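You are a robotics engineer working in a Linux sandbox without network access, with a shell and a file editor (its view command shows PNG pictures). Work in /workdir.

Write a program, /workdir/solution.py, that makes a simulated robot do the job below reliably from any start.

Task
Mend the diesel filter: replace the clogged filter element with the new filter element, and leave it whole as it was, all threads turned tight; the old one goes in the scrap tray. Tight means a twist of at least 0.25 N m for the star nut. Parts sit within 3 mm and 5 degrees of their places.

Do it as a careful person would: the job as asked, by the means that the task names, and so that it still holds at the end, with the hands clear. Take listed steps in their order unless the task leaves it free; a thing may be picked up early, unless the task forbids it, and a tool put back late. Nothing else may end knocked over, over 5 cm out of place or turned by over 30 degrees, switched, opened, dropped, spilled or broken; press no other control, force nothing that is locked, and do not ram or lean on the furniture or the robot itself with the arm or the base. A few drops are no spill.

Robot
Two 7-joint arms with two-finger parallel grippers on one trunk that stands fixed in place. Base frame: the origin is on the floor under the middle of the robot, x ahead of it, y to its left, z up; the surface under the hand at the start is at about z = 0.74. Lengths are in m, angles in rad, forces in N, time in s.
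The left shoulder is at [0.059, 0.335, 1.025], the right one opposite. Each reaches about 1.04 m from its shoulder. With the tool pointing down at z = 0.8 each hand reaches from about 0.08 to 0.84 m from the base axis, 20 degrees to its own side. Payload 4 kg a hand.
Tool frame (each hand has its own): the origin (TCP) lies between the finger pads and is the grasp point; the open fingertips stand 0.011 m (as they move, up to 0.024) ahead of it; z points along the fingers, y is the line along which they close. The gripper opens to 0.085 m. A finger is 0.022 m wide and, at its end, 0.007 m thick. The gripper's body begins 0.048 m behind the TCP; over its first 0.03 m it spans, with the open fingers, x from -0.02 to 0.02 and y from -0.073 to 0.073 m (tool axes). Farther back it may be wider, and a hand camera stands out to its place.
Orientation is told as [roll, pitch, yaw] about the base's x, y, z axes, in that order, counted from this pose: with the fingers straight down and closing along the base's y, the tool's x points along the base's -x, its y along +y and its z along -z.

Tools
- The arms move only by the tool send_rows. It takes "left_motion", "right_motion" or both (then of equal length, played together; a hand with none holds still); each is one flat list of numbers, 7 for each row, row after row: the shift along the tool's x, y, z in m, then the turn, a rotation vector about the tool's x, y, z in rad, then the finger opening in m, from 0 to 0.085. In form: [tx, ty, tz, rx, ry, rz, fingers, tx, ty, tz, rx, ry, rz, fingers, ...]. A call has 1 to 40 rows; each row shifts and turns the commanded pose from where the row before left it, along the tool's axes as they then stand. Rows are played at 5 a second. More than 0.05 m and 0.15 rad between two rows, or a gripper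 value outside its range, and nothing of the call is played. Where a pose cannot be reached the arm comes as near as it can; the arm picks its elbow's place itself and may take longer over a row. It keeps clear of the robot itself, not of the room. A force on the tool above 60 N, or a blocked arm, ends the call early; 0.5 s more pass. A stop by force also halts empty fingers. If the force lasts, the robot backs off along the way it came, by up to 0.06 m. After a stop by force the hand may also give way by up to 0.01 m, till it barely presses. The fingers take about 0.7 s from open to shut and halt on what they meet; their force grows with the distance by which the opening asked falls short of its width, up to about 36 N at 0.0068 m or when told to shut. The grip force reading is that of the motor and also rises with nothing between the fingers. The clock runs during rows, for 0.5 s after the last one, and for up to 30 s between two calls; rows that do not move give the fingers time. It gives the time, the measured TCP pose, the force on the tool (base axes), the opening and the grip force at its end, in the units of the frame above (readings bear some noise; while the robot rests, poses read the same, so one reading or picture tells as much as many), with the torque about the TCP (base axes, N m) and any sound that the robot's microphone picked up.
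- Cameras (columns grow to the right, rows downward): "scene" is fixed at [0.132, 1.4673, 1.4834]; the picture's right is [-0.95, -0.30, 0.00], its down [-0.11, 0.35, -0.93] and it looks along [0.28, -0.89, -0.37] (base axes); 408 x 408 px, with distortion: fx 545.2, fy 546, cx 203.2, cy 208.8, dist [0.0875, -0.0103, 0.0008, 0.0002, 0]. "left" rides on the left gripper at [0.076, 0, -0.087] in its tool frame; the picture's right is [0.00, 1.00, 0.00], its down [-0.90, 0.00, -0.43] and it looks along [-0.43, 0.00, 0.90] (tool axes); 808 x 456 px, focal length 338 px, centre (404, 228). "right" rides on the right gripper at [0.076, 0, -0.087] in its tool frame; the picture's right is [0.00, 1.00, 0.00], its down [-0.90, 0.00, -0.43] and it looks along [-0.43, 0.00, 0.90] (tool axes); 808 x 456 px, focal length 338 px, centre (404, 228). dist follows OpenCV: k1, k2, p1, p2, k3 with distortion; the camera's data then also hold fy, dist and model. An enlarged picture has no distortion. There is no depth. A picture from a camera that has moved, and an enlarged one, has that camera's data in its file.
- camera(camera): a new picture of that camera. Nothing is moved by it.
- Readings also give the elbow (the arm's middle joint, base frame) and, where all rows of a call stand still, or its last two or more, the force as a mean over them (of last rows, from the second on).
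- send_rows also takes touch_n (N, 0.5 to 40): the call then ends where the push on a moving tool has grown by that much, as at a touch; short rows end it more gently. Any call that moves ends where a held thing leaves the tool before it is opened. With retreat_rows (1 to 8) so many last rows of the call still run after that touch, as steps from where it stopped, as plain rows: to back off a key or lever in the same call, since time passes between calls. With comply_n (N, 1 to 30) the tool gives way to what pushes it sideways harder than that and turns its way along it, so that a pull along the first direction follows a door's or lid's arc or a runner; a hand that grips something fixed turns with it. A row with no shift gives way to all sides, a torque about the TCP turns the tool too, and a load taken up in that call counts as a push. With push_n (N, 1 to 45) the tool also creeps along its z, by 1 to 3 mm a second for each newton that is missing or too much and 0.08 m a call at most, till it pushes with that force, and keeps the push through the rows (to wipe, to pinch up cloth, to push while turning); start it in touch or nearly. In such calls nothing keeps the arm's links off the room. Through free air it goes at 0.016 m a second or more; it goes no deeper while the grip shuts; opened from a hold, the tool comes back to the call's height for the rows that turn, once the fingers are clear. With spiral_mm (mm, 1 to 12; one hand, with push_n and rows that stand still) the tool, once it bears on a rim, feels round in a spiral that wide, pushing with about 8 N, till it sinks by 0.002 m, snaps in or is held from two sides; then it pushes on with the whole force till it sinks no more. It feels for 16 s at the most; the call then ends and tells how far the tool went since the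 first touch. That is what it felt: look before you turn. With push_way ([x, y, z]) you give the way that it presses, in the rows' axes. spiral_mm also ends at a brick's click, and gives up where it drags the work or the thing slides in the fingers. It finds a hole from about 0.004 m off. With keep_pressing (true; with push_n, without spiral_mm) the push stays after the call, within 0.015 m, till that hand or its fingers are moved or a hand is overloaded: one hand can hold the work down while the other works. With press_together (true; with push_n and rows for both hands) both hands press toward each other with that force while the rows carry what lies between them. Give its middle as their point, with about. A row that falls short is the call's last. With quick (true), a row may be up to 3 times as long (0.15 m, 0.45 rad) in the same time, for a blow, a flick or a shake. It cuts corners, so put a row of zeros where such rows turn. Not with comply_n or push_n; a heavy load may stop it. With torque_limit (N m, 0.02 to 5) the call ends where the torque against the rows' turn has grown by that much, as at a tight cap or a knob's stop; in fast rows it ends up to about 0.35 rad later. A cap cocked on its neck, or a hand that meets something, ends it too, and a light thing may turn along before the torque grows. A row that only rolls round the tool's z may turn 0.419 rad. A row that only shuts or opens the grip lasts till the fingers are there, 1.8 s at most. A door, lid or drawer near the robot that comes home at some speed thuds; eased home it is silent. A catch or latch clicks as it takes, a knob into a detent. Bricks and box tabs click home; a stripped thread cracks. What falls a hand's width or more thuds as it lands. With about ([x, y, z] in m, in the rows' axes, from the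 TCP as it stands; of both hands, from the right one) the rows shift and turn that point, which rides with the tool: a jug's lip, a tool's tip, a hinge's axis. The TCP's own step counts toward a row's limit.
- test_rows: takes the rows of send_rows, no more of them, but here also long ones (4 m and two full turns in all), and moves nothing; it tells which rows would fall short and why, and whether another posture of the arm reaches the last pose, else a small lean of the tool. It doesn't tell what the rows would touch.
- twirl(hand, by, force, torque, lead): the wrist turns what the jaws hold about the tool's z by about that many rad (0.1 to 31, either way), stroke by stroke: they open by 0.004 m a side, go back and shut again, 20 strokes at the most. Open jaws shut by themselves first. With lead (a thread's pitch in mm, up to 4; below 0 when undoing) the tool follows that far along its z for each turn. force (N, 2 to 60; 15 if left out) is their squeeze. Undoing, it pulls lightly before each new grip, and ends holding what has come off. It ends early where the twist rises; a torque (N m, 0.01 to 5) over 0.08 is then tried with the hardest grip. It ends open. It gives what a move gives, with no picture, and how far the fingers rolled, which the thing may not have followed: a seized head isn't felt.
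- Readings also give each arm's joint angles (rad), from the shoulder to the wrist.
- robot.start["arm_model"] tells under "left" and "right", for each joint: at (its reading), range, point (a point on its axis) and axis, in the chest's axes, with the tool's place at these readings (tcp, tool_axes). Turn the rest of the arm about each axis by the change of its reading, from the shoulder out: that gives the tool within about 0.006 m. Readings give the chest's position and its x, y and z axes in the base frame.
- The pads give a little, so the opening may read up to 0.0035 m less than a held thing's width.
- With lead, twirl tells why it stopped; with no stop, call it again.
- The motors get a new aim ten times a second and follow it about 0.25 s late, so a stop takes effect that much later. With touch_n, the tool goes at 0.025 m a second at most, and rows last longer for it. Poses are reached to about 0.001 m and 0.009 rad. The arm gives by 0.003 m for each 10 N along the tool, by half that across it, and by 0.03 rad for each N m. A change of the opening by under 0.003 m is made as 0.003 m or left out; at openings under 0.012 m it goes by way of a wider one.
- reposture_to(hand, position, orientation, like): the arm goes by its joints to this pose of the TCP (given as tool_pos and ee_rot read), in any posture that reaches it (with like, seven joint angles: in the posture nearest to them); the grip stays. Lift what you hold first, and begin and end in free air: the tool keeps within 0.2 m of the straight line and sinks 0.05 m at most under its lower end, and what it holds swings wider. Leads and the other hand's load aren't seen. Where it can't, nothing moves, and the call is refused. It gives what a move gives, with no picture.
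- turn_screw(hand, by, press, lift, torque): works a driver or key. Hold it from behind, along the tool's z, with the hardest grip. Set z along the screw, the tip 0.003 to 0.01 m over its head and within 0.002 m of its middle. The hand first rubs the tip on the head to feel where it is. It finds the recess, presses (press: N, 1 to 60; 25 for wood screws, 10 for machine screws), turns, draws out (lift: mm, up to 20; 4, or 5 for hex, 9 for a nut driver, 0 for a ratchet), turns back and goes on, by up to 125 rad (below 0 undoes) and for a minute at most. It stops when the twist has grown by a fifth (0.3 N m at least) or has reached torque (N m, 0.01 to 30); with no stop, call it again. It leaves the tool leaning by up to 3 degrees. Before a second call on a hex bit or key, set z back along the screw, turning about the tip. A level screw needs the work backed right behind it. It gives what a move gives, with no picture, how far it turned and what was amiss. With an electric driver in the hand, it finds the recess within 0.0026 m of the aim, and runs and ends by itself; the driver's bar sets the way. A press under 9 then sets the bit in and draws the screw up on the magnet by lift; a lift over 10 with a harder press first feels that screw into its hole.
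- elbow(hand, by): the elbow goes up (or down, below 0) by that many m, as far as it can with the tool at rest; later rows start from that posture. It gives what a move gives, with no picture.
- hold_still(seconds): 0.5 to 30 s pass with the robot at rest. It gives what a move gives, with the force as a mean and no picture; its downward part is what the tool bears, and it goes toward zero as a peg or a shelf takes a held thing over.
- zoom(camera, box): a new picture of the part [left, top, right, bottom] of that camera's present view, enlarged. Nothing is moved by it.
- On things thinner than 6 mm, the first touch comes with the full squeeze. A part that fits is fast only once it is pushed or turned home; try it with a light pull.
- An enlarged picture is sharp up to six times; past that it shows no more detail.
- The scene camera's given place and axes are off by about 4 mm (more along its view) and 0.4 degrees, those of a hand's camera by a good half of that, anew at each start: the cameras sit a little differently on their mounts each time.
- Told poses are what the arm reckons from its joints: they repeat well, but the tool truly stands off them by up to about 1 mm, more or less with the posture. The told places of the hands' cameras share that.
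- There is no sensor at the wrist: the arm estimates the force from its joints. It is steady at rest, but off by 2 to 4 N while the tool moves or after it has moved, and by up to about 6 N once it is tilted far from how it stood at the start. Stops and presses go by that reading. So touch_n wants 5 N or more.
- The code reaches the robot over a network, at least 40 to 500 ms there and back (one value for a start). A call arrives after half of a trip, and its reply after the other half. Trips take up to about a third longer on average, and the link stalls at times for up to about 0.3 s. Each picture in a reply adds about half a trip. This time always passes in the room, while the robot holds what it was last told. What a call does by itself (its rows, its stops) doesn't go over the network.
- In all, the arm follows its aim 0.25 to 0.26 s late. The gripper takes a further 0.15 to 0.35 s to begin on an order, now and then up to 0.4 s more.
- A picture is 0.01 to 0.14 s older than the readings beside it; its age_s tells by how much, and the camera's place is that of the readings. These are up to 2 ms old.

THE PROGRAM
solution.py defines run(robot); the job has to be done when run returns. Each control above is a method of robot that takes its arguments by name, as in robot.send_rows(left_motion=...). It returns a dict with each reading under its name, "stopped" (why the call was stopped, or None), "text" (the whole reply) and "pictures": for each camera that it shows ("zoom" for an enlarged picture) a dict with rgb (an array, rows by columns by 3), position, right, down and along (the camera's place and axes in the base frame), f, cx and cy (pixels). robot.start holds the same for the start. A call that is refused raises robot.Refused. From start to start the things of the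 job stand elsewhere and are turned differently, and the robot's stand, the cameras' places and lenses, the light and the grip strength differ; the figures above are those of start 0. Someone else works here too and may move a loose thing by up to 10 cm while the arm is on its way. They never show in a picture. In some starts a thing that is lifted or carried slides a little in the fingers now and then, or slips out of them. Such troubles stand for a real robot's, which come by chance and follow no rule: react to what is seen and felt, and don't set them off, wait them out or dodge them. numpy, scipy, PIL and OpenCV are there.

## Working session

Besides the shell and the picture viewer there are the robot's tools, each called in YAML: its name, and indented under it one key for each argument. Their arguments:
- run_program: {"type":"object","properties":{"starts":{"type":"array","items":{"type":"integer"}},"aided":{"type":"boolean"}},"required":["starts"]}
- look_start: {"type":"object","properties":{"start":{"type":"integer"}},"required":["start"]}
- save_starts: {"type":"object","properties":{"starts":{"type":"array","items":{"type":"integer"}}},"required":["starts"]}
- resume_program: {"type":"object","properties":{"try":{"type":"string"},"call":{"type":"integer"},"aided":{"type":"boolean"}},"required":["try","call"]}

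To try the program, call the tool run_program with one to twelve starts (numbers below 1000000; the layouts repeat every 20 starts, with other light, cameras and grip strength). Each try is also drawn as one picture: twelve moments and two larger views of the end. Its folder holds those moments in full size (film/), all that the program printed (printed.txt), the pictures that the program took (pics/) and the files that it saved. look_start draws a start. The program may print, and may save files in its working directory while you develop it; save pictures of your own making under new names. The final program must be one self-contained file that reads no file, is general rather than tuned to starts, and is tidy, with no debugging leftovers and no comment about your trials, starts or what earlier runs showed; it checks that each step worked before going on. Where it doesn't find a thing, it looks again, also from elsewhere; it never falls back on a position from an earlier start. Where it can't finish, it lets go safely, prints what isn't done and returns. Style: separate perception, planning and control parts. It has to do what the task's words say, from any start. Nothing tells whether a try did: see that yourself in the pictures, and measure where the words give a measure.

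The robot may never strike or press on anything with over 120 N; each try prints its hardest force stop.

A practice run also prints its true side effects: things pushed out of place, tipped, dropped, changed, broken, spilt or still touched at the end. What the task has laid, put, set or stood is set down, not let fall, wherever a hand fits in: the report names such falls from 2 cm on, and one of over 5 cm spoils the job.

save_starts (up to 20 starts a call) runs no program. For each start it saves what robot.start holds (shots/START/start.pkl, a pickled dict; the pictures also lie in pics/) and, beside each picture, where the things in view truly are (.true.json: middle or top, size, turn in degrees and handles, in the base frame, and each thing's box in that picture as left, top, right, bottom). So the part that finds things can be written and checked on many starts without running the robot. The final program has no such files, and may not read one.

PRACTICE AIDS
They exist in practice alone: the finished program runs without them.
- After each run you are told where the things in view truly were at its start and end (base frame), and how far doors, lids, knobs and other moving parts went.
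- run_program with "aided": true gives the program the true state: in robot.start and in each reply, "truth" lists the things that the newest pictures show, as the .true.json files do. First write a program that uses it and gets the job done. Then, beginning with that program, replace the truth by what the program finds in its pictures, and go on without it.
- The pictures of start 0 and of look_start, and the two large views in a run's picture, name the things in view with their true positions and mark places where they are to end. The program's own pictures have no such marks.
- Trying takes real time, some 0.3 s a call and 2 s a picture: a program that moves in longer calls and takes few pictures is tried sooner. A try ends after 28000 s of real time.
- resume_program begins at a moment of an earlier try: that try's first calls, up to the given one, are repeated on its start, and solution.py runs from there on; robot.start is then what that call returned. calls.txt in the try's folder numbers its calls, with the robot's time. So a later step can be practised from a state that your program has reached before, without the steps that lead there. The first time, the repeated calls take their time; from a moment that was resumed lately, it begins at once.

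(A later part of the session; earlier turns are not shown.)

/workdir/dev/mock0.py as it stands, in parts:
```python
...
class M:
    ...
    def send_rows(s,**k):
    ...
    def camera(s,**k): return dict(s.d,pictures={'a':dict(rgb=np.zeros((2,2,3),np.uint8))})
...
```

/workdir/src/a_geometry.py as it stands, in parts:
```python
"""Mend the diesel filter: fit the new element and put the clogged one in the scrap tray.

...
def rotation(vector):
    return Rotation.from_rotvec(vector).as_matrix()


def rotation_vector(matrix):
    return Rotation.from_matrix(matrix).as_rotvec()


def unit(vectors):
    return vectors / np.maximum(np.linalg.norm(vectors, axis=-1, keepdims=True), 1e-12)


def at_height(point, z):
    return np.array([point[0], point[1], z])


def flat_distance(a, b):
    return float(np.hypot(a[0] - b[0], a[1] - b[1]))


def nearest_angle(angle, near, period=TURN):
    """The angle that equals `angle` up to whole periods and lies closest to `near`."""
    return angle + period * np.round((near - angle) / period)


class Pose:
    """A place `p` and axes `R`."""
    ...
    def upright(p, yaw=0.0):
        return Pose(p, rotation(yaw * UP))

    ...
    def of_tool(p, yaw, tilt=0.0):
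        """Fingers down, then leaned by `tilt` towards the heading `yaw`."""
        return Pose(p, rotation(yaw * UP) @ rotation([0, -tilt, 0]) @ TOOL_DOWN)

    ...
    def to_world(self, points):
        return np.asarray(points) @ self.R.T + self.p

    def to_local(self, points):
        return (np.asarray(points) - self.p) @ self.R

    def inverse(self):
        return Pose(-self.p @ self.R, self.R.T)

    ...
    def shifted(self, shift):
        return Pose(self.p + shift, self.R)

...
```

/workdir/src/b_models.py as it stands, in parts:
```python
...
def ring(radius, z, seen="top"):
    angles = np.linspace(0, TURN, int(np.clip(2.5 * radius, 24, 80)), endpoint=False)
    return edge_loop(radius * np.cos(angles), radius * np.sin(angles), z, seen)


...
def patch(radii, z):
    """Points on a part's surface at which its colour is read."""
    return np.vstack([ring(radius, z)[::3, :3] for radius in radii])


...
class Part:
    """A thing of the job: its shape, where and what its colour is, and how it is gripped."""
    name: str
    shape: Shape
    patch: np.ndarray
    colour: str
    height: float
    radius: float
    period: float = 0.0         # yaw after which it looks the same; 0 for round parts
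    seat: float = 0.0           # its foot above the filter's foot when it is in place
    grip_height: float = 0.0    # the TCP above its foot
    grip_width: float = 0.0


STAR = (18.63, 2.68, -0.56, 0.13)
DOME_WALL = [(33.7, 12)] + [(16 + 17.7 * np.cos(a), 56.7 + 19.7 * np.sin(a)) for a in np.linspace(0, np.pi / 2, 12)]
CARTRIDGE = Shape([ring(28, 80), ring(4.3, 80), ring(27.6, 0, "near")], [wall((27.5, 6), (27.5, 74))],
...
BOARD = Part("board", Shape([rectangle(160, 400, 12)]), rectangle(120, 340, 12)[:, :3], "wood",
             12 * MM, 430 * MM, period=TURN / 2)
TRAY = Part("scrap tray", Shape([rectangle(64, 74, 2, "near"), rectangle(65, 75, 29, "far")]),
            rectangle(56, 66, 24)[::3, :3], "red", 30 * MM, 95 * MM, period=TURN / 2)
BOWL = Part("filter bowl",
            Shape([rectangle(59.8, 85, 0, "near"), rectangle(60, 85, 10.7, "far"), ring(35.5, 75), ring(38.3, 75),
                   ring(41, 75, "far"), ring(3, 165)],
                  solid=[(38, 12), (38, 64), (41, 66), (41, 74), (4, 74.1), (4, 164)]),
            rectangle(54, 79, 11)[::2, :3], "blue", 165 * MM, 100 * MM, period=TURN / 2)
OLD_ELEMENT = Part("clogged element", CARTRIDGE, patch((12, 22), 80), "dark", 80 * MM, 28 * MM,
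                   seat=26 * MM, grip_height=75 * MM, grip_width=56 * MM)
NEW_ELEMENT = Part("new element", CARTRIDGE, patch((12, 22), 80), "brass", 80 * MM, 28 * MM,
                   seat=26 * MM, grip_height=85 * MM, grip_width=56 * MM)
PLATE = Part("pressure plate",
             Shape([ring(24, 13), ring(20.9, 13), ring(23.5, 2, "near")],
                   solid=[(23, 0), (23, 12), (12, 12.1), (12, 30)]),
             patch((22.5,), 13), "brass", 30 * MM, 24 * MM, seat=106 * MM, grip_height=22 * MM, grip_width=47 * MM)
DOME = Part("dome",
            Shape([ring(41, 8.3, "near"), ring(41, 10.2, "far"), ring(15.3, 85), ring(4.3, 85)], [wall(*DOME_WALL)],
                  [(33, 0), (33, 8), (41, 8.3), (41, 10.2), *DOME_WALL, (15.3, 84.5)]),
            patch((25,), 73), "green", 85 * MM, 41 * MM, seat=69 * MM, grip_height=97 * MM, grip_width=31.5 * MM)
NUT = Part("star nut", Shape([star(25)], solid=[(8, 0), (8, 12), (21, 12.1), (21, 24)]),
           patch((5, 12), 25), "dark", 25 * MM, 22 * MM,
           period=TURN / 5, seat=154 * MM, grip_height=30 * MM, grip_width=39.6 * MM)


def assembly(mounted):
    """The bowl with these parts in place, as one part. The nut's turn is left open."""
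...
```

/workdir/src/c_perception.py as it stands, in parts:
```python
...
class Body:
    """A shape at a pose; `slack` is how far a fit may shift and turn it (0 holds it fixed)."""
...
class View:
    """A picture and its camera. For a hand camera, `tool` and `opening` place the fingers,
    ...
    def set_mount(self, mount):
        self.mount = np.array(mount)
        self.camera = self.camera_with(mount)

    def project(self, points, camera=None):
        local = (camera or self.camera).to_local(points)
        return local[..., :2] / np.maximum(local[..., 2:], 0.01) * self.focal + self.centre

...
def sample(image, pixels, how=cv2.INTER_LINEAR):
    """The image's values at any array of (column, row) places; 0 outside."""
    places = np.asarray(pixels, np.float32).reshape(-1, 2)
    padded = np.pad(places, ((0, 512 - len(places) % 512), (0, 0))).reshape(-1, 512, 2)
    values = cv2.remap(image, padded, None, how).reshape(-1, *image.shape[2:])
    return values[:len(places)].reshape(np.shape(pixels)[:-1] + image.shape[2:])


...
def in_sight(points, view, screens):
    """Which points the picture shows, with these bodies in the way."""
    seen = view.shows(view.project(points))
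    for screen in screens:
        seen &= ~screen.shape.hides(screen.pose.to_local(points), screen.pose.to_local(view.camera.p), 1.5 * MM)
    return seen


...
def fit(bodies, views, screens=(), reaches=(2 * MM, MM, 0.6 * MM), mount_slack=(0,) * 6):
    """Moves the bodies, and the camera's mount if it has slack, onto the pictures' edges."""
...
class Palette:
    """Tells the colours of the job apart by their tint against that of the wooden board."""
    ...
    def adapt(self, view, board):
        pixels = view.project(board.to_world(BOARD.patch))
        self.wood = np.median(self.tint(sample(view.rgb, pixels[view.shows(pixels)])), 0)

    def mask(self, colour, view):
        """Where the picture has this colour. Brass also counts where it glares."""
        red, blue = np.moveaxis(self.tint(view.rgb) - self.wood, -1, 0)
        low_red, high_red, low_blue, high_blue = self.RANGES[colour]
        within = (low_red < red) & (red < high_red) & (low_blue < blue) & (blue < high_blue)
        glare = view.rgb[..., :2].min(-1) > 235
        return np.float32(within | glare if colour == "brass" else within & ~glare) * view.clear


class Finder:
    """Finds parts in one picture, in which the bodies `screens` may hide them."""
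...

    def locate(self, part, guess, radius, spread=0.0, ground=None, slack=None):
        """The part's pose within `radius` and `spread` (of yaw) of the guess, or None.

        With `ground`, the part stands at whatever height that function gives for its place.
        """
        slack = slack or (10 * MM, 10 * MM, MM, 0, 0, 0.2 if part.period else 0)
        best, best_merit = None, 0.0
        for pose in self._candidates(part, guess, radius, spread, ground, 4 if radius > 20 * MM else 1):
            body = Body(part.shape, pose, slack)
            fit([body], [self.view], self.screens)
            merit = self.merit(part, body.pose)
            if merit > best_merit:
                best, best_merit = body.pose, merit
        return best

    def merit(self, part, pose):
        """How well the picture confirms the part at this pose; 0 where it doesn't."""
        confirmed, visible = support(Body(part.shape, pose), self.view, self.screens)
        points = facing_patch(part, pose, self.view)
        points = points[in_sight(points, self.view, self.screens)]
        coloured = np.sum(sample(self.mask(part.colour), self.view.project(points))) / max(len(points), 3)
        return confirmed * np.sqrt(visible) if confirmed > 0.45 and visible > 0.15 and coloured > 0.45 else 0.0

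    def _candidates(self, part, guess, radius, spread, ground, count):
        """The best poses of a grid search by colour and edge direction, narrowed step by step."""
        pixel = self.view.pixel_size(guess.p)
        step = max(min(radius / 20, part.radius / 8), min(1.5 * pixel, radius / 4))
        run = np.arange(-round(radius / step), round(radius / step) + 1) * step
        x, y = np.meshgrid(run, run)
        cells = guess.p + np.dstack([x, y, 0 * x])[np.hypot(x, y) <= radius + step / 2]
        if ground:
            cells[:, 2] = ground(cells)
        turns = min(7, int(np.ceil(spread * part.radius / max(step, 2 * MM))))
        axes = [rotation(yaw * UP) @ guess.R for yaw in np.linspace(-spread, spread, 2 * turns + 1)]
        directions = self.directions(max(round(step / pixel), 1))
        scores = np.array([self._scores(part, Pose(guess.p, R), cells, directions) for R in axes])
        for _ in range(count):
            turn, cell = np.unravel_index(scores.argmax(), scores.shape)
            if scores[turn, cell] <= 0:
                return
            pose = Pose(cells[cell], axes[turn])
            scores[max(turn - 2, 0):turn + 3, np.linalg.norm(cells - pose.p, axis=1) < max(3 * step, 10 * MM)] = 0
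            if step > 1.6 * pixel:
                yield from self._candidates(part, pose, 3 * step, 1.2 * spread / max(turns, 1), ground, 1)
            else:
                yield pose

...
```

```bash
cd /workdir; python - <<'E'
s=open('src/c_perception.py').read()
s=s.replace("glare = view.rgb[..., :2].min(-1) > 235","glare = view.rgb[..., :2].min(-1) > min(235, 1.7 * np.median(view.rgb[..., 1]))")
s=s.replace("return confirmed * np.sqrt(visible) if confirmed > 0.45 and visible > 0.15 and coloured > 0.45 else 0.0",
"sure = confirmed > part.least_support and visible > part.least_visible and coloured > 0.45\n        return confirmed * np.sqrt(visible) * sure")
s=s.replace('''spread=0.0, ground=None, slack=None):
        """The part's pose within `radius` and `spread` (of yaw) of the guess, or None.

        With `ground`, the part stands at whatever height that function gives for its place.
        """
        slack = slack or (10 * MM, 10 * MM, MM, 0, 0, 0.2 if part.period else 0)
        best, best_merit = None, 0.0
        for pose in self._candidates(part, guess, radius, spread, ground, 4 if radius > 20 * MM else 1):
            body = Body(part.shape, pose, slack)
            fit([body], [self.view], self.screens)
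            merit = self.merit(part, body.pose)
            if merit > best_merit:
                best, best_merit = body.pose, merit
        return best
''','''spread=0.0, lean=0.0):
        """The part's pose within `radius` and `spread` (of yaw) of the guess, or None."""
        spread = min(spread, part.period / 2)
        found = []
        for pose in self._candidates(part, guess, radius, spread, 4 if radius > 20 * MM else 1):
            body = Body(part.shape, pose, (10 * MM, 10 * MM, 3 * MM, lean, lean, 0.2 if part.period else 0))
            fit([body], [self.view], self.screens)
            found.append(body.pose)
        return self.best(part, found)

    def best(self, part, poses):
        """Of these poses (or None), the one that the picture confirms best; None if it confirms none."""
        merits = [(self.merit(part, pose), pose) for pose in poses if pose is not None]
        merit, pose = max(merits, key=lambda entry: entry[0], default=(0, None))
        return pose if merit > 0 else None
''')
s=s.replace("radius, spread, ground, count","radius, spread, count").replace("""        if ground:
            cells[:, 2] = ground(cells)
""","").replace("max(turns, 1), ground, 1)","max(turns, 1), 1)")
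s=s.rstrip('\n')+'''

    def locate_held(self, part, guess, closing_axis):
        """The pose of a part in the fingers, which may have swung about their closing axis."""
        middle = part.grip_height * UP
        for swing in (0, 0.1, -0.1, 0.2, -0.2, 0.35, -0.35):
            axes = rotation(swing * closing_axis) @ guess.R
            pose = self.locate(part, Pose(guess.to_world(middle) - axes @ middle, axes), 8 * MM, 0.3, lean=0.1)
            if pose is None:
                continue
            if np.linalg.norm(pose.R[:, 2] - guess.R[:, 2]) * part.height < 0.8 * MM:
                unswung = rotation(np.cross(pose.R[:, 2], guess.R[:, 2])) @ pose.R
                return self.locate(part, Pose(pose.p, unswung), 2 * MM) or pose
            return pose
        return None

    def share(self, colour, points):
        """For each row of points: how many of them show, and how many show this colour (as shares)."""
        seen = in_sight(points.reshape(-1, 3), self.view, self.screens).reshape(points.shape[:-1])
        return seen.mean(-1), np.mean(seen * sample(self.mask(colour), self.view.project(points)), -1)


class Eye:
    """The hand camera of an arm."""

    def __init__(self, robot, arm):
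        self.robot, self.arm = robot, arm
        self.palette = Palette()
        self.mount = np.zeros(6)
        self.first = View(robot.start["pictures"][arm.side], arm.pose, arm.width)
        self.in_tool = arm.pose.inverse() @ self.first.told

    def look(self, screens=(), close_on=None):
        """A Finder for a new picture: the whole one, or one enlarged on the body `close_on`."""
        box = self._box_round(close_on) if close_on else None
        if box:
            picture = self.robot.zoom(camera=self.arm.side, box=box)["pictures"]["zoom"]
        else:
            picture = self.robot.camera(camera=self.arm.side)["pictures"][self.arm.side]
        return Finder(View(picture, self.arm.pose, self.arm.width, self.mount), self.palette, screens)

    def _box_round(self, body):
        size = np.array(self.first.rgb.shape[1::-1])
        pixels = self.first.project(body.pose.to_world(body.shape.loops[:, :3]), self.arm.pose @ self.in_tool)
        low, high = np.clip(pixels.min(0) - 25, 0, size), np.clip(pixels.max(0) + 25, 0, size)
        share = max(np.max((high - low) / size), 0.45)
        if share > 0.9:
            return None
        corner = np.clip((low + high - share * size) / 2, 0, (1 - share) * size)
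        return [int(value) for value in (*corner, *(corner + share * size))]

    def calibrate(self, sightings, mounted, foot_height):
        """Sets the camera's mount from (finder, filter pose) pairs taken with the wrist turned
        differently, and gives the filter's pose. Only the true mount lets them all agree."""
        views = [finder.view for finder, _ in sightings]
        middle = at_height(np.mean([pose.p for _, pose in sightings], 0), foot_height)
        shift = np.mean([(middle - pose.p) @ finder.view.tool.R for finder, pose in sightings], 0)
        for view in views:
            view.set_mount(np.r_[shift, 0, 0, 0])
        mount_slack = (3 * MM,) * 3 + (0.004,) * 3
        standing = (5 * MM, 5 * MM, 0.2 * MM, 0, 0, 0.1)
        bodies = [Body(assembly(mounted).shape, Pose(middle, sightings[0][1].R), standing)]
        fit(bodies, views, reaches=np.array([4, 2.5, 1.5, 1]) * MM, mount_slack=mount_slack)
        nut = Finder(views[-1], self.palette).locate(NUT, bodies[0].pose.shifted(NUT.seat * UP), 6 * MM, TURN)
        if nut is not None:
            bodies = [Body(assembly(mounted[:-1]).shape, bodies[0].pose, standing),
                      Body(NUT.shape, Pose(at_height(nut.p, foot_height + NUT.seat), nut.R), standing)]
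            fit(bodies, views, mount_slack=mount_slack)
        self.mount = views[0].mount
        self.first.set_mount(self.mount)
        return bodies[0].pose


'''
open('src/c_perception.py','w').write(s)
s=open('src/b_models.py').read()
s=s.replace('''    grip_width: float = 0.0
''','''    grip_width: float = 0.0
    mouth: float = 0.0          # the stud's tip above its foot when the tip meets its hole
    least_support: float = 0.48     # share of its visible edges that a picture has to confirm
    least_visible: float = 0.4      # share of its edges that has to be in sight
''')
s=s.replace('"blue", 165 * MM, 100 * MM, period=TURN / 2)','"blue", 165 * MM, 100 * MM, period=TURN / 2, least_visible=0.2)')
s=s.replace('30 * MM, 95 * MM, period=TURN / 2)','30 * MM, 95 * MM, period=TURN / 2, least_visible=0.3)')
s=s.replace("grip_height=75 * MM","grip_height=77 * MM")
s=s.replace('''patch((22.5,), 13), "brass", 30 * MM, 24 * MM, seat=106 * MM, grip_height=22 * MM, grip_width=47 * MM)''','''patch((22.5,), 13), "brass", 30 * MM, 24 * MM,
             seat=106 * MM, grip_height=23 * MM, grip_width=47 * MM, least_support=0.58)''')
s=s.replace('''patch((25,), 73), "green", 85 * MM, 41 * MM, seat=69 * MM, grip_height=97 * MM, grip_width=31.5 * MM)''','''patch((25,), 73), "green", 85 * MM, 41 * MM,
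            seat=69 * MM, grip_height=98 * MM, grip_width=31.5 * MM, mouth=72 * MM, least_visible=0.3)''')
s=s.replace('''grip_width=39.6 * MM)
''','''grip_width=39.6 * MM, least_visible=0.6)

SPRING_COIL = ring(10.3, 29)[:, :3]     # the spring's top coil, from the foot of the plate that carries it
NUT_PITCH = 1.25 * MM
NUT_TRAVEL = 7.5 * MM                   # from its seat to the thread's start
NUT_OFF_CENTRE = 1.3 * MM               # held by one lobe against two, its axis lies this far off the TCP
TRAY_FLOOR = 4 * MM
''')
open('src/b_models.py','w').write(s)
E
cat > src/d_planning.py <<'E'
# ======================================================================================
# Planning
# ======================================================================================

BENCH_HEIGHT = 0.74
SHOULDERS = {"left": np.array([0.059, 0.335, 1.025]), "right": np.array([0.059, -0.335, 1.025])}
WRIST_BEHIND_TCP = 0.31
WRIST_REACH = (0.31, 0.715)     # least and greatest distance of the wrist from the shoulder
YAW_RANGE = (0.35, 5.95)        # the left tool's yaw, counted from its heading, that the last joint allows
TRAY_TILT = 0.55                # the tray lies beyond the reach of an upright hand
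STUD_CLEARANCE = 7 * MM


class Scene:
    """What is known of the bench: the filter, the parts mounted on it, and the loose things."""

    def __init__(self, filter_pose):
        self.filter = filter_pose
        self.mounted = [OLD_ELEMENT, PLATE, DOME, NUT]
        self.board = None
        self.places = {part: self.seat(part) for part in self.mounted}
        self.taken_spots = []

    @property
    def stud_tip(self):
        return self.filter.p + BOWL.height * UP

    def seat(self, part):
        return Pose(self.filter.p + part.seat * UP)

    def move_filter(self, pose):
        self.filter = pose
        for part in self.mounted:
            self.places[part] = Pose(at_height(pose.p, self.places[part].p[2]), self.places[part].R)

    def remove(self, part):
        self.places.pop(part, None)
        if part in self.mounted:
            self.mounted.remove(part)

    def record(self, part, pose):
        self.remove(part)
        self.places[part] = pose
        if flat_distance(pose.p, self.filter.p) < 6 * MM:
            self.mounted.append(part)

    def is_seated(self, part):
        return part in self.mounted and abs(self.places[part].p[2] - self.seat(part).p[2]) < 2.2 * MM

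    def loose(self, but=None):
        return [(part, pose) for part, pose in self.places.items() if part not in self.mounted and part is not but]

    def screens(self, but=None):
        """The bodies that can hide the part `but` from a camera."""
        bodies = [Body(part.shape, pose) for part, pose in self.loose(but)]
        if but is not BOWL:
            bodies.append(Body(assembly([part for part in self.mounted if part is not but]).shape, self.filter))
        return bodies

    def posts(self, but=None):
        """Rows of (x, y, radius, top) for upright cylinders that enclose all things but one."""
        posts = [(*pose.p[:2], part.radius, pose.p[2] + part.height) for part, pose in self.loose(but)]
        if but not in self.mounted:
            x, y, z = self.filter.p
            posts += [(x, y, BOWL.radius, z + 45 * MM), (x, y, DOME.radius, z + NUT.seat + NUT.height)]
        return np.array(posts + [(*spot[:2], 30 * MM, spot[2] + 0.09) for spot in self.taken_spots]).reshape(-1, 4)

    def inside_board(self, points):
        """How far each point lies inside the board's edge; below 0 outside it."""
        return np.min(BOARD.shape.loops[:, :2].max(0) - abs(self.board.to_local(points)[..., :2]), -1)

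    def in_tray(self, point):
        return bool(np.all(abs(self.places[TRAY].to_local(point)[:2]) < TRAY.shape.loops[:, :2].max(0) - 15 * MM))


def heading(point, side="left"):
    return float(np.arctan2(*(point - SHOULDERS[side])[1::-1]))


def within_reach(tool):
    """The tool's pose, drawn level towards or away from the left shoulder as far as reach demands."""
    wrist = tool.p - WRIST_BEHIND_TCP * tool.R[:, 2] - SHOULDERS["left"]
    level = at_height(wrist, 0)
    limits = np.sqrt(np.maximum(np.square(WRIST_REACH) - wrist[2] ** 2, 0.25 ** 2))
    return tool.shifted(unit(level) * np.clip(np.linalg.norm(level), *limits) - level)


def easy_yaw(point):
    """The yaw that leaves the last joint in the middle of its range."""
    return heading(point) + TURN / 2


def viewpoints(point):
    """Poses from which the hand camera overlooks this place and its surroundings."""
    for turn, height in ((-1.5, 1.03), (1.5, 1.03), (0.0, 1.12)):
        yield within_reach(Pose.of_tool(at_height(point, height), easy_yaw(point) + turn))


def sweep_points():
    """Places whose surroundings together cover the bench in front of the robot."""
    return [np.array([x, y, BENCH_HEIGHT]) for x, y in ((0.5, 0.1), (0.45, 0.4), (0.7, 0.2), (0.5, -0.2))]


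def calibration_poses(scene):
    for turn, sideways, height in ((2.1, 0.02, 0.975), (0.0, -0.02, 0.995), (-2.1, 0.02, 0.975)):
        tool = Pose.of_tool(at_height(scene.filter.p, height), easy_yaw(scene.filter.p) + turn)
        yield within_reach(tool.shifted(sideways * tool.R[:, 1]))


def aside_pose(scene, right_yaw, right_point):
    """Where the right hand waits, with its wrist a little farther from its stop."""
    point = np.array([0.28, np.clip(scene.filter.p[1] - 0.42, -0.55, -0.25), 1.15])
    twist = right_yaw - heading(right_point, "right") + TURN / 2
    return Pose.of_tool(point, heading(point, "right") - TURN / 2 + np.clip(twist, -2.4, 2.4))


def open_width(part):
    return min(part.grip_width + 22 * MM, 85 * MM)


def grasp_pose(part, pose, yaw):
    """The tool's pose for holding the part, at about this yaw."""
    point = pose.p + part.grip_height * UP
    if part is NUT:
        yaw = nearest_angle(pose.yaw - TURN / 4, yaw, TURN / 10)
        lobe_side = np.cos(5 * (yaw + TURN / 4 - pose.yaw))
        point = point + lobe_side * NUT_OFF_CENTRE * np.array([-np.sin(yaw), np.cos(yaw), 0])
    return Pose.of_tool(point, yaw, TRAY_TILT if part is OLD_ELEMENT else 0.0)


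def pose_in_hand(part, pose, tool):
    """Where the part comes to lie in the tool's frame when the pads close on it."""
    local = tool.inverse() @ pose
    axes = rotation(np.cross(local.R[:, 2], unit(local.R[:, 2] * [1, 0, 1]))) @ local.R
    across = np.sign(local.p[1]) * NUT_OFF_CENTRE if part is NUT else 0.0
    return Pose([local.p[0], across, local.p[2]], axes)


def hand_clearance(tool, opening, posts):
    """The least gap between the hand, taken as a set of balls, and the posts."""
    finger = opening / 2 + 5 * MM
    balls = np.array([(0, side * y, z, r) for side in (1, -1) for y, z, r in
                      ((finger, 0.008, 0.013), (finger + 0.008, -0.02, 0.018), (0.05, -0.06, 0.026))]
                     + [(0, 0, -0.1, 0.05), (0.08, 0, -0.095, 0.035)])
    centres = tool.to_world(balls[:, :3])[:, None]
    beside = np.linalg.norm(centres[..., :2] - posts[:, :2], axis=-1) - posts[:, 2]
    above = centres[..., 2] - posts[:, 3]
    return float(np.min(np.hypot(np.maximum(beside, 0), np.maximum(above, 0)) - balls[:, 3:], initial=1.0))


def choose_yaw(scene, part, pose):
    """The yaw at which the hand holds the part at this pose with most room about it."""
    if part is OLD_ELEMENT:
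        return heading(pose.p) + 0.5
    posts = scene.posts(but=part)

    def merit(turn):
        gap = hand_clearance(grasp_pose(part, pose, easy_yaw(pose.p) + turn), open_width(part), posts)
        return min(gap, 0.025) - 0.002 * abs(turn)

    return easy_yaw(pose.p) + max(np.linspace(-2.4, 2.4, 25), key=merit)


def carrying_pose(part, in_hand, foot, yaw):
    """The tool's pose that has the held part stand upright with its foot at this point."""
    axes = Pose.of_tool(foot, yaw, TRAY_TILT if part is OLD_ELEMENT else 0.0).R
    axis = axes @ in_hand.R[:, 2]
    axes = rotation(unit(np.cross(axis, UP)) * np.arccos(np.clip(axis[2], -1, 1))) @ axes
    return Pose(foot - axes @ in_hand.p, axes)


def parking_spot(scene, part, overviews):
    """A level place of bare wood near the filter, well clear of all things; None if none was seen."""
    x, y = np.meshgrid(*[np.arange(-0.4, 0.41, 0.02)] * 2)
    spots = at_height(scene.filter.p, BENCH_HEIGHT) + np.column_stack([x.ravel(), y.ravel(), 0 * x.ravel()])
    inside = scene.inside_board(spots)
    spots[inside > 0, 2] += BOARD.height
    reach = np.linalg.norm((spots - SHOULDERS["left"])[:, :2], axis=1)
    surroundings = spots[:, None] + patch((20, 40, 60), 0)
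    bare = np.max([finder.share("wood", surroundings)[1] for finder in overviews], 0) > 0.85
    usable = (bare & (abs(inside) > part.radius + 20 * MM) & (reach > 0.33)
              & (reach < max(flat_distance(scene.filter.p, SHOULDERS["left"]), 0.55)))
    tray = scene.places[TRAY].p
    way_to_tray = tray + 0.13 * unit(SHOULDERS["left"] - tray)
    posts = np.vstack([scene.posts(but=part), [*way_to_tray[:2], 0.05, 0]])
    gap = np.min(np.linalg.norm(spots[:, None, :2] - posts[:, :2], axis=-1) - posts[:, 2], 1)
    usable &= gap > part.radius + 30 * MM
    merit = np.minimum(gap, 0.12) - 0.2 * np.linalg.norm((spots - scene.filter.p)[:, :2], axis=1)
    return spots[usable][merit[usable].argmax()] if usable.any() else None


def scrap_spot(scene):
    tray = at_height(scene.places[TRAY].p, BENCH_HEIGHT + BOARD.height + TRAY_FLOOR)
    return tray + 12 * MM * unit(at_height(SHOULDERS["left"] - tray, 0))


E
cat > src/e_control.py <<'E'
# ======================================================================================
# Control
# ======================================================================================

class Setback(Exception):
    """A step didn't work, and may be tried again."""


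class Unfinished(Exception):
    """The job can't go on."""


class Arm:
    """Moves one arm by rows, and keeps track of the pose that it was last told (`aim`)."""

    def __init__(self, robot, side):
        self.robot, self.side = robot, side
        self.reading = robot.start
        self.aim = self.pose
        self.opening = min(self.width, 85 * MM)

    def _read(self, name):
        return self.reading[f"{self.side}_{name}"]

    @property
    def pose(self):
        return Pose(self._read("tool_pos"), Rotation.from_euler("xyz", self._read("ee_rot")).as_matrix() @ TOOL_DOWN)

    @property
    def width(self):
        return self._read("width")

    @property
    def yaw(self):
        """The aim's yaw, with whole turns counted as the last joint is wound."""
        return nearest_angle(self.aim.yaw, self._yaw_at(self.aim.p, self._read("joint angles")[-1]))

    def _yaw_at(self, point, last_joint):
        return heading(point, self.side) + (TURN / 2 - last_joint) * (1 if self.side == "left" else -1)

    def _play(self, rows, **options):
        """Plays rows, and tells whether they were stopped by the touch or twist asked for."""
        pivot = np.array(options.get("about", (0.0, 0.0, 0.0)))
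        for first in range(0, len(rows), 40):
            batch = np.array(rows[first:first + 40], float)
            self.reading = self.robot.send_rows(**{f"{self.side}_motion": batch.ravel().tolist()}, **options)
            self.opening = batch[-1, 6]
            stopped = self.reading["stopped"] or ""
            fell_short = "out of reach" in self.reading["text"]
            if stopped or fell_short or "push_n" in options:
                self.aim = self.pose
                if "left the tool" in stopped:
                    raise Setback("the part slipped out of the fingers")
                if fell_short or (stopped and not options):
                    raise Setback(stopped or "a pose was out of reach")
                return bool(stopped)
            for row in batch:
                self.aim = self.aim @ Pose(pivot + row[:3], rotation(row[3:6])) @ Pose(-pivot)
        return False

    def _still(self, count):
        return [[0.0] * 6 + [self.opening]] * count

    def _rows_to(self, target, step):
        """Rows along the straight line to the target, turning the way that the wrist can."""
        start_yaw = self.yaw
        turn = nearest_angle(target.yaw, self._yaw_at(target.p, 0.0)) - start_yaw
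        start_lean = rotation(-start_yaw * UP) @ self.aim.R
        lean = rotation_vector(start_lean.T @ rotation(-target.yaw * UP) @ target.R)
        shift = target.p - self.aim.p
        count = int(np.ceil(max(np.linalg.norm(shift) / step, (abs(turn) + np.linalg.norm(lean)) / 0.14, 1)))
        rows, axes = [], self.aim.R
        for share in np.arange(1, count + 1) / count:
            following = rotation((start_yaw + share * turn) * UP) @ start_lean @ rotation(share * lean)
            rows.append([*(shift / count @ axes), *rotation_vector(axes.T @ following), self.opening])
            axes = following
        return rows

    def move(self, target, step=0.03, rest=0):
        self._play(self._rows_to(target, step) + self._still(rest))

    def feel(self, distance, force, step=4 * MM):
        """Goes straight up (or down, below 0) till it meets this force. Tells whether it did."""
        start = self.aim
        touched = self._play(self._rows_to(start.shifted(distance * UP), step), touch_n=force)
        if touched:
            self.aim = Pose(at_height(start.p, self.pose.p[2]), start.R)
        return touched

    def rise_to(self, height):
        if self.aim.p[2] < height - MM:
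            self.move(Pose(at_height(self.aim.p, height), self.aim.R))

    def travel(self, target, safe_height, step=0.035):
        """Goes up, across at the safe height or above, and down to the target."""
        if np.linalg.norm(self.pose.p - self.aim.p) > 3 * MM:
            self.aim = self.pose
        if flat_distance(self.aim.p, target.p) > 15 * MM or abs(nearest_angle(target.yaw - self.yaw, 0)) > 0.5:
            for pose in (self.aim, target):
                if pose.p[2] < safe_height - MM:
                    self.move(within_reach(Pose(at_height(pose.p, safe_height), pose.R)), step)
        self.move(target, step, rest=1)

    def settle(self, target, point=np.zeros(3), tolerance=0.4 * MM):
        """Goes to the target, and trims the aim until this point of the tool is level with it."""
        self.move(target, 0.01, rest=1)
        for _ in range(3):
            error = (target.to_world(point) - self.pose.to_world(point)) * [1, 1, 0]
            if np.linalg.norm(error) < tolerance:
                break
            self.move(self.aim.shifted(0.6 * error), rest=1)

    def set_fingers(self, opening):
        if abs(opening - self.opening) > MM:
            self._play([[0.0] * 6 + [opening]])

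    def roll(self, angle, pivot, advance=0.0, **options):
        """Turns about the tool's z through the pivot (clockwise from above), advancing along it."""
        count = int(np.ceil(abs(angle) / (0.13 if advance or options else 0.41)))
        row = [0, 0, advance / count, 0, 0, angle / count, self.opening]
        return self._play([row] * count, about=[float(value) for value in pivot], **options)

    def feel_for_hole(self):
        self._play(self._still(2), push_n=7, spiral_mm=3)

    def wait(self, seconds):
        self.reading = self.robot.hold_still(seconds=seconds)

    def twist(self, readings=5):
        """The mean torque about the vertical that resists a clockwise turn."""
        torques = []
        for _ in range(readings):
            self.wait(0.5)
            torques.append(self._read("moment")[2])
        return float(np.mean(torques))


E
cat > src/f_job.py <<'E'
# ======================================================================================
# The job
# ======================================================================================

ATTEMPTS = 6
HOVER = 60 * MM
TOUCH = 6.0             # N
STROKE = 0.8 * TURN     # of the wrist, between two grips of the nut
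WANTED_TWIST = 0.45     # N m; tight is 0.25, and the reading is coarse


class Mender:
    """Takes the filter apart, changes its element and puts it together, checking each step."""

    def __init__(self, robot):
        self.robot = robot
        self.arm, self.spare_arm = Arm(robot, "left"), Arm(robot, "right")
        self.eye = Eye(robot, self.arm)
        self.scene = None
        self.overviews = [Finder(self.eye.first, self.eye.palette)]
        self.held, self.in_hand = None, None

    def steps(self):
        return [("find the filter, the new element and the tray", self.survey),
                ("take off the star nut", lambda: self.take_off(NUT)),
                ("take off the dome", lambda: self.take_off(DOME)),
                ("take off the pressure plate with its spring", lambda: self.take_off(PLATE)),
                ("put the clogged element in the scrap tray", self.scrap),
                ("fit the new element", lambda: self.put_on(NEW_ELEMENT)),
                ("fit the pressure plate with its spring", lambda: self.put_on(PLATE)),
                ("fit the dome", lambda: self.put_on(DOME)),
                ("screw the star nut tight", self.fasten),
                ("check that the clogged element is still in the tray", self.scrap)]

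    def attempt(self, step):
        """Does a step, and begins it anew after a setback."""
        for _ in range(ATTEMPTS):
            try:
                return step()
            except Setback as setback:
                reason = setback
                print(f"Trying again: {reason}.")
                self.regroup()
        raise Unfinished(reason)

    def regroup(self):
        """Gets the hand clear after a setback. A part that is still held stays in it."""
        part, tool = self.held, self.arm.pose
        if part is not None and self.grips(part):
            self.arm.rise_to(min(tool.p[2] + 0.2, self.safe_height))
            return
        self.held = None
        self.arm.set_fingers(85 * MM)
        self.arm.wait(1.0)
        self.arm.rise_to(min(tool.p[2] + 0.08, 0.97))
        if part is not None:
            self.search(part, (tool @ self.in_hand).p)

    def withdraw(self):
        """Sets down what is held, if that can be done, and takes the hand up and back."""
        try:
            if self.held is not None and self.grips(self.held):
                self.arm.rise_to(self.safe_height)
                self.attempt(self.park)
        finally:
            if self.held is not None and self.grips(self.held):
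                self.arm.feel(-0.25, TOUCH)
            self.held = None
            self.arm.set_fingers(85 * MM)
            self.arm.rise_to(0.98)
            self.arm.move(within_reach(Pose(at_height(self.arm.aim.p, 1.1), self.arm.aim.R)))

    # ---- Looking ---------------------------------------------------------------------

    def look(self, part, close_on=None):
        """A Finder for a new picture in which to seek the part, enlarged round a pose if given."""
        screens = self.scene.screens(but=part) if self.scene else []
        if self.held not in (None, part):
            screens.append(Body(self.held.shape, self.arm.pose @ self.in_hand))
        return self.eye.look(screens, close_on and Body(part.shape, close_on))

    def glance(self, part, pose, radius=12 * MM):
        """Seeks the part close to this pose and records it. Gives its pose, or None."""
        found = self.look(part, pose).locate(part, pose, radius, TURN)
        if found is not None:
            self.scene.record(part, found)
        return found

    def detect(self, finder, part, near, radius):
        """The part's pose anywhere in the picture that it can stand: on the stud, board or bench."""
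        levels = [BENCH_HEIGHT, BENCH_HEIGHT + BOARD.height]
        found = [finder.locate(part, Pose(at_height(near, z)), radius, TURN) for z in levels]
        if part.seat and flat_distance(near, self.scene.filter.p) < radius:
            for lift in np.arange(0, BOWL.height - part.seat, 7.5 * MM):
                pose = finder.locate(part, self.scene.seat(part).shifted(lift * UP), 4 * MM, TURN)
                if pose is not None and flat_distance(pose.p, self.scene.filter.p) < 4 * MM:
                    found.append(pose)
        return finder.best(part, found)

    def tour(self, near):
        """Takes the camera to one viewpoint after another: round this place, then over the bench."""
        for point in ([] if near is None else [near]) + sweep_points():
            for tool in viewpoints(point):
                if self.held is not None:
                    tool = within_reach(Pose(tool.p, rotation((tool.yaw - self.arm.aim.yaw) * UP) @ self.arm.aim.R))
                self.arm.travel(tool, self.safe_height)
                yield point

    def search(self, part, near):
        """Looks for a part from elsewhere, and records it."""
        for point in self.tour(near):
            pose = self.detect(self.look(part), part, point, 0.25)
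            if pose is not None:
                return self.scene.record(part, pose)
        raise Unfinished(f"the {part.name} was not found standing upright")

    def sight(self, part):
        """Updates a part's pose: from where the hand is if it can, else from elsewhere."""
        known = self.scene.places[part]
        if self.glance(part, known) is None:
            pose = self.detect(self.look(part), part, known.p, 0.14)
            if pose is None:
                return self.search(part, known.p)
            self.scene.record(part, pose)

    def sight_filter(self):
        """Updates the filter's pose. Tells whether it still stood about where it was."""
        whole, known = assembly(self.scene.mounted), self.scene.filter
        pose = self.look(BOWL, known).locate(whole, known, 12 * MM, 0.2)
        pose = pose or self.look(BOWL).locate(whole, known, 0.14, TURN)
        if pose is None:
            for point in self.tour(known.p):
                pose = self.look(BOWL).locate(whole, Pose(at_height(point, known.p[2])), 0.25, TURN)
                if pose is not None:
                    self.scene.move_filter(pose)
                    return False
            raise Unfinished("the filter was not found")
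        self.scene.move_filter(pose)
        return flat_distance(pose.p, known.p) < 12 * MM

    def sight_held(self):
        """Measures how the held part lies in the fingers."""
        tool = self.arm.pose
        guess = tool @ self.in_hand
        finder = self.eye.look(close_on=Body(self.held.shape, guess))
        pose = finder.locate_held(self.held, guess, tool.R[:, 1])
        if pose is not None:
            self.in_hand = tool.inverse() @ pose
        elif not self.grips(self.held):
            raise Setback(f"the {self.held.name} is no longer in the fingers")

    def survey(self):
        if self.scene is None:
            self.scene = Scene(self.find_filter())
            right = self.spare_arm
            right.move(aside_pose(self.scene, right.yaw, right.aim.p))
        scene, whole, sightings = self.scene, assembly(self.scene.mounted), []
        for tool in calibration_poses(scene):
            self.arm.travel(tool, self.safe_height)
            finder = self.look(BOWL, scene.filter)
            pose = finder.locate(whole, scene.filter, 25 * MM, 0.1)
            if pose is None:
                self.sight_filter()
                raise Setback("the filter wasn't where it was seen")
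            sightings.append((finder, pose))
        scene.move_filter(self.eye.calibrate(sightings, scene.mounted, BENCH_HEIGHT + BOARD.height))
        self.find_board()
        for part in (NEW_ELEMENT, TRAY):
            self.overviews[0].screens = scene.screens(but=part)
            pose = self.detect(self.overviews[0], part, scene.filter.p, 0.42)
            if pose is None:
                self.search(part, scene.filter.p)
            else:
                scene.record(part, pose)

    def find_filter(self):
        whole, height = assembly([OLD_ELEMENT, PLATE, DOME, NUT]), BENCH_HEIGHT + BOARD.height
        pose = self.overviews[0].locate(whole, Pose(at_height(sweep_points()[0], height)), 0.45, TURN)
        if pose is not None:
            return Pose(at_height(pose.p, height), pose.R)
        for point in self.tour(None):
            pose = self.look(BOWL).locate(whole, Pose(at_height(point, height)), 0.3, TURN)
            if pose is not None:
                return Pose(at_height(pose.p, height), pose.R)
        raise Unfinished("the filter was not found")

    def find_board(self):
        guess = Pose(at_height(self.scene.filter.p, BENCH_HEIGHT), self.scene.filter.R)
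        for finder in self.each_overview():
            self.scene.board = finder.locate(BOARD, guess, 0.18, 0.08)
            if self.scene.board is not None:
                return self.eye.palette.adapt(finder.view, self.scene.board)
        raise Unfinished("the board under the filter was not found")

    def each_overview(self):
        """The overviews at hand, then new ones for as long as more are asked for."""
        yield from list(self.overviews)
        for _ in self.tour(self.scene.filter.p):
            self.overviews.append(self.look(BOARD))
            yield self.overviews[-1]

    # ---- Picking up and setting down -------------------------------------------------

    @property
    def safe_height(self):
        """The height of the TCP at which the hand and its load pass over the filter."""
        if self.held is None:
            return 0.97
        load = -(self.arm.aim.R @ self.in_hand.p)[2]
        return max(self.scene.stud_tip[2] + STUD_CLEARANCE + load, 0.96)

    @property
    def foot(self):
        return self.arm.pose.to_world(self.in_hand.p)

    def grips(self, part):
        return self.arm.opening == 0 and abs(self.arm.width - part.grip_width) < 4 * MM

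    def hover_over(self, part, yaw=None):
        """Brings the open hand above the part, following it if it was moved. Gives the grasp's yaw."""
        for _ in range(ATTEMPTS):
            expected = self.scene.places[part]
            grasp_yaw = choose_yaw(self.scene, part, expected) if yaw is None else yaw
            above = grasp_pose(part, expected, grasp_yaw).shifted(HOVER * UP)
            self.arm.travel(Pose(at_height(above.p, min(above.p[2], 0.98)), above.R), self.safe_height)
            self.arm.set_fingers(open_width(part))
            self.sight(part)
            pose = self.scene.places[part]
            if flat_distance(pose.p, self.arm.aim.p) < 12 * MM and abs(pose.p[2] - expected.p[2]) < 10 * MM:
                return grasp_yaw
        raise Setback(f"the hand didn't get above the {part.name}")

    def lower_round(self, part, yaw):
        """From above the part, lowers the open fingers round it."""
        tool = grasp_pose(part, self.scene.places[part], yaw)
        self.arm.move(Pose(at_height(tool.p, min(self.arm.aim.p[2], tool.p[2] + 45 * MM)), tool.R), 0.015)
        if not self.lower_to(tool.p[2], 3 * MM):
            raise Setback(f"the fingers met something on the way to the {part.name}")

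    def lower_to(self, height, allowance, force=TOUCH):
        """Lowers the TCP gently to this height. Tells whether it got to within the allowance."""
        for _ in range(4):
            before = self.arm.pose.p[2]
            touched = self.arm.feel(height - self.arm.aim.p[2], force)
            reached = self.arm.pose.p[2]
            if not touched or reached < height + allowance:
                return True
            if before - reached < 1.5 * MM:
                break
        return False

    def close_on(self, part, yaw):
        """With the fingers round the part, centres them by a last look and shuts them."""
        pose = self.glance(part, self.scene.places[part], 8 * MM)
        if pose is None:
            raise Setback(f"the {part.name} isn't between the fingers")
        self.arm.settle(grasp_pose(part, pose, yaw), tolerance=0.5 * MM if part in self.scene.mounted else MM)
        self.arm.set_fingers(0.0)
        if not self.grips(part):
            raise Setback(f"the fingers didn't get hold of the {part.name}")
        self.held, self.in_hand = part, pose_in_hand(part, pose, self.arm.pose)

    def pick(self, part):
        """Takes the part from wherever it is, and lifts it clear."""
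        if self.held is part and part not in self.scene.mounted:
            return
        self.release()
        yaw = self.hover_over(part)
        on_stud = part in self.scene.mounted
        if on_stud and part is NUT:
            self.unscrew()
        else:
            self.lower_round(part, yaw)
            self.close_on(part, yaw)
        self.scene.remove(part)
        if on_stud:
            self.draw_off_stud()
        else:
            self.arm.move(self.arm.aim.shifted(0.09 * UP), 0.015)
        if not self.grips(part):
            raise Setback(f"the {part.name} didn't come up with the hand")

    def draw_off_stud(self):
        for _ in range(3):
            rest = self.scene.stud_tip[2] + STUD_CLEARANCE - self.foot[2]
            if not self.arm.feel(rest, 2 * TOUCH, step=5 * MM):
                return
        self.scene.record(self.held, self.arm.pose @ self.in_hand)
        self.release()
        raise Setback("a part stuck on the stud")

    def release(self):
        if self.held is not None:
            self.arm.set_fingers(open_width(self.held))
            self.held = None

    def carry(self, foot, yaw):
        """Brings the held part, upright, to where its foot is at this point."""
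        self.arm.travel(carrying_pose(self.held, self.in_hand, foot, yaw), self.safe_height, 0.025)

    def set_down(self, spot, yaw):
        """From above the spot, stands the held part on it. Tells whether the way was free."""
        part = self.held
        self.sight_held()
        self.carry(at_height(spot, self.foot[2]), yaw)
        touch_height = self.arm.pose.p[2] - self.foot[2] + spot[2]
        if not self.lower_to(touch_height - 15 * MM, 21 * MM):
            return False
        self.scene.record(part, Pose.upright(self.foot, (self.arm.pose @ self.in_hand).yaw))
        self.release()
        self.arm.move(self.arm.aim.shifted(-HOVER * self.arm.aim.R[:, 2]), 0.02, rest=1)
        return True

    def park(self):
        part = self.held
        if part is None:
            return
        spots = (parking_spot(self.scene, part, self.overviews) for _ in self.each_overview())
        spot = next((spot for spot in spots if spot is not None), None)
        if spot is None:
            raise Unfinished(f"no free place was seen for the {part.name}")
        yaw = choose_yaw(self.scene, part, Pose(spot))
        self.carry(spot + 0.1 * UP, yaw)
        if not self.set_down(spot, yaw):
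            self.scene.taken_spots.append(spot)
            raise Setback(f"something was in the way of the {part.name}")
        self.sight(part)

    def take_off(self, part):
        if part in self.scene.mounted or self.held is part:
            self.pick(part)
            self.park()

    def scrap(self):
        """Stands the clogged element in the tray, unless it is seen there."""
        scene = self.scene
        if self.held is None:
            self.arm.travel(next(viewpoints(scene.places[TRAY].p)), self.safe_height)
            self.sight(TRAY)
            if OLD_ELEMENT not in scene.mounted and self.is_scrapped():
                return
        self.pick(OLD_ELEMENT)
        for _ in range(2):
            spot = scrap_spot(scene)
            self.carry(spot + 0.1 * UP, heading(spot) + 0.5)
            self.sight(TRAY)
            if flat_distance(scrap_spot(scene), self.foot) < 15 * MM:
                break
        spot = scrap_spot(scene)
        if not self.set_down(spot, heading(spot) + 0.5):
            raise Setback("something was in the way over the tray")
        if not self.is_scrapped():
            raise Setback("the clogged element isn't in the tray")

    def is_scrapped(self):
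        self.sight(OLD_ELEMENT)
        return self.scene.in_tray(self.scene.places[OLD_ELEMENT].p)

    # ---- Putting parts on the stud ---------------------------------------------------

    def bring_over_stud(self, yaw):
        """Carries the held part to the filter, stopping short for a clear look at the stud."""
        for _ in range(ATTEMPTS):
            tool = carrying_pose(self.held, self.in_hand, self.scene.stud_tip + STUD_CLEARANCE * UP, yaw)
            self.arm.travel(within_reach(tool.shifted(-45 * MM * tool.R[:, 0])), self.safe_height, 0.025)
            if self.sight_filter():
                return
        raise Setback("the filter wasn't found at rest")

    def start_on_stud(self, part, yaw):
        """Lowers the held part until the stud's tip has entered its hole."""
        for trial in range(4):
            self.bring_over_stud(easy_yaw(self.scene.filter.p))
            self.sight_held()
            tip = self.scene.stud_tip
            self.carry(tip + STUD_CLEARANCE * UP, yaw)
            meeting = tip - part.mouth * UP
            poised = carrying_pose(part, self.in_hand, meeting + 4 * MM * UP, yaw)
            if part.mouth and not self.lower_to(poised.p[2], 3 * MM):
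                self.arm.rise_to(self.safe_height)
                continue
            self.arm.settle(poised, self.in_hand.p + part.mouth * self.in_hand.R[:, 2], 0.3 * MM)
            depth = 1.7 * MM if part is NUT else 8 * MM
            self.arm.feel(-14 * MM, TOUCH - 1, step=2 * MM)
            if trial and self.foot[2] > meeting[2] - depth:
                self.arm.feel_for_hole()
            if self.foot[2] <= meeting[2] - depth:
                return
            self.arm.rise_to(self.safe_height)
        raise Setback(f"the {part.name} didn't go on the stud")

    def put_on(self, part):
        scene = self.scene
        if not scene.is_seated(part):
            self.pick(part)
            self.start_on_stud(part, easy_yaw(scene.filter.p))
            seated = self.arm.pose.p[2] - self.foot[2] + scene.seat(part).p[2]
            palm_over_stud = scene.stud_tip[2] - 45 * MM
            if not self.lower_to(max(seated - 5 * MM, palm_over_stud), 10 * MM):
                raise Setback(f"the {part.name} stuck on the stud")
            scene.record(part, scene.seat(part))
            self.release()
            self.arm.move(Pose(at_height(self.arm.aim.p, 0.965), self.arm.aim.R), 0.02, rest=1)
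            self.sight(part)
        if not scene.is_seated(part):
            raise Setback(f"the {part.name} isn't down on its seat")
        if part is PLATE:
            self.check_spring()

    def check_spring(self):
        pose = self.scene.places[PLATE]
        seen, brass = self.look(PLATE, pose).share("brass", pose.to_world(SPRING_COIL))
        if brass > 0.8 * seen > 0:
            raise Unfinished("the spring isn't on the pressure plate")

    # ---- The star nut ----------------------------------------------------------------

    def grip_nut(self, end):
        """Grips the nut on the stud, with the wrist near its least (0) or greatest (1) yaw."""
        yaw = heading(self.scene.filter.p) + YAW_RANGE[end] + (1 - 2 * end) * TURN / 20
        if self.held is NUT:
            pivot = self.in_hand.p * [1, 1, 0]
            self.release()
            self.arm.roll(round((self.arm.yaw - yaw) / NUT.period) * NUT.period, pivot)
        else:
            self.lower_round(NUT, self.hover_over(NUT, yaw))
        self.close_on(NUT, yaw)

    def turn_nut(self, angle, press=0.0, **options):
        """Turns the held nut along its thread, clockwise above 0. Tells whether its twist rose."""
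        if press:
            self.arm.move(self.arm.aim.shifted(-press * UP))
        rose = self.arm.roll(angle, self.in_hand.p * [1, 1, 0], NUT_PITCH * angle / TURN, **options)
        self.scene.places[NUT] = Pose.upright(self.foot, (self.arm.pose @ self.in_hand).yaw)
        return rose

    def unscrew(self):
        """Turns the nut until it comes off with a light pull, and ends holding it."""
        scene = self.scene
        for _ in range(14):
            self.grip_nut(0)
            risen = scene.places[NUT].p[2] - scene.seat(NUT).p[2]
            self.turn_nut(-STROKE)
            if risen + NUT_PITCH * STROKE / TURN > NUT_TRAVEL - MM:
                at_rest = self.arm.aim
                if not self.arm.feel(7 * MM, TOUCH - 1, step=1.5 * MM):
                    return
                self.arm.move(at_rest)
        raise Unfinished("the star nut didn't come off")

    def fasten(self):
        scene = self.scene
        if NUT not in scene.mounted:
            self.pick(NUT)
            self.start_on_stud(NUT, heading(scene.filter.p) + YAW_RANGE[1] - TURN / 20)
            scene.record(NUT, self.arm.pose @ self.in_hand)
        else:
            self.grip_nut(1)
        for _ in range(16):
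            if self.screw_stroke():
                break
            self.grip_nut(1)
        else:
            raise Unfinished("the star nut didn't get tight")
        self.release()
        self.arm.move(self.arm.aim.shifted(45 * MM * UP), 0.015, rest=1)
        self.sight(NUT)
        if not scene.is_seated(NUT):
            raise Unfinished("the star nut is tight before it is down on the dome")

    def screw_stroke(self):
        """One clockwise stroke of the wrist. Tells whether it left the nut tight."""
        scene = self.scene
        last_yaw = heading(scene.filter.p) + YAW_RANGE[0]
        starting = scene.places[NUT].p[2] - scene.seat(NUT).p[2] > NUT_TRAVEL - 1.5 * MM
        press = 2 * MM if starting else 0.0
        while self.arm.yaw - last_yaw > 0.2:
            if not self.turn_nut(min(self.arm.yaw - last_yaw, STROKE), press, torque_limit=0.3):
                return False
            press = 0.0
            if self.tighten(last_yaw):
                return True
        return False

    def tighten(self, last_yaw):
        """Turns on in small steps while the twist rises. Tells whether it reached the wanted twist."""
        for step in range(14):
            if self.arm.yaw - last_yaw < 0.05:
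                return False
            self.turn_nut(0.05, press=2 * MM * (step == 0))
            twist = self.arm.twist()
            if twist > WANTED_TWIST + 0.1:
                return True
            if step >= 4 and twist < 0.25:
                self.arm.move(self.arm.aim.shifted(2 * MM * UP))
                return False
        raise Unfinished("the twist of the star nut doesn't rise")


def run(robot):
    mender = Mender(robot)
    steps = mender.steps()
    try:
        while steps:
            mender.attempt(steps[0][1])
            steps.pop(0)
        print("The filter is mended.")
    except (Unfinished, Setback, robot.Refused) as problem:
        print(f"Stopped: {problem}. Not done: {'; '.join(name for name, _ in steps)}.")
    try:
        mender.withdraw()
    except (Unfinished, Setback, robot.Refused) as problem:
        print(f"The hand may not be clear: {problem}.")
E
```

```text
(no output)
```

```bash
cd /workdir; wc -l src/*; grep -c "class Eye" src/c_perception.py; grep -c "SPRING_COIL" src/b_models.py; tail -5 src/f_job.py; python -c "
import pickle
s=pickle.load(open('shots/0/start.pkl','rb')); print(s.keys()); print({k:type(v) for k,v in s['pictures']['left'].items()})"; head -5 runs/010_start0/calls.txt | cut -c1-200
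```

```text
   93 src/a_geometry.py
  162 src/b_models.py
  336 src/c_perception.py
  196 src/d_planning.py
  137 src/e_control.py
  513 src/f_job.py
 1437 total
1
1
        print(f"Stopped: {problem}. Not done: {'; '.join(name for name, _ in steps)}.")
    try:
        mender.withdraw()
    except (Unfinished, Setback, robot.Refused) as problem:
        print(f"The hand may not be clear: {problem}.")
dict_keys(['stopped', 'text', 'time', 'left_tool_pos', 'left_ee_rot', 'left_ft_force', 'left_moment', 'left_width', 'left_gripper_force', 'left_joint angles', 'left_elbow', 'right_tool_pos', 'right_ee_rot', 'right_ft_force', 'right_moment', 'right_width', 'right_gripper_force', 'right_joint angles', 'right_elbow', 'chest position', 'chest axes', 'pictures', 'arm_model'])
{'position': <class 'numpy.ndarray'>, 'right': <class 'numpy.ndarray'>, 'down': <class 'numpy.ndarray'>, 'along': <class 'numpy.ndarray'>, 'f': <class 'float'>, 'cx': <class 'float'>, 'cy': <class 'float'>, 'age_s': <class 'float'>, 'rgb': <class 'numpy.ndarray'>}
1 2.6 s send_rows
2 2.7 s camera
3 5.1 s send_rows
4 5.3 s zoom
5 9.2 s send_rows
```

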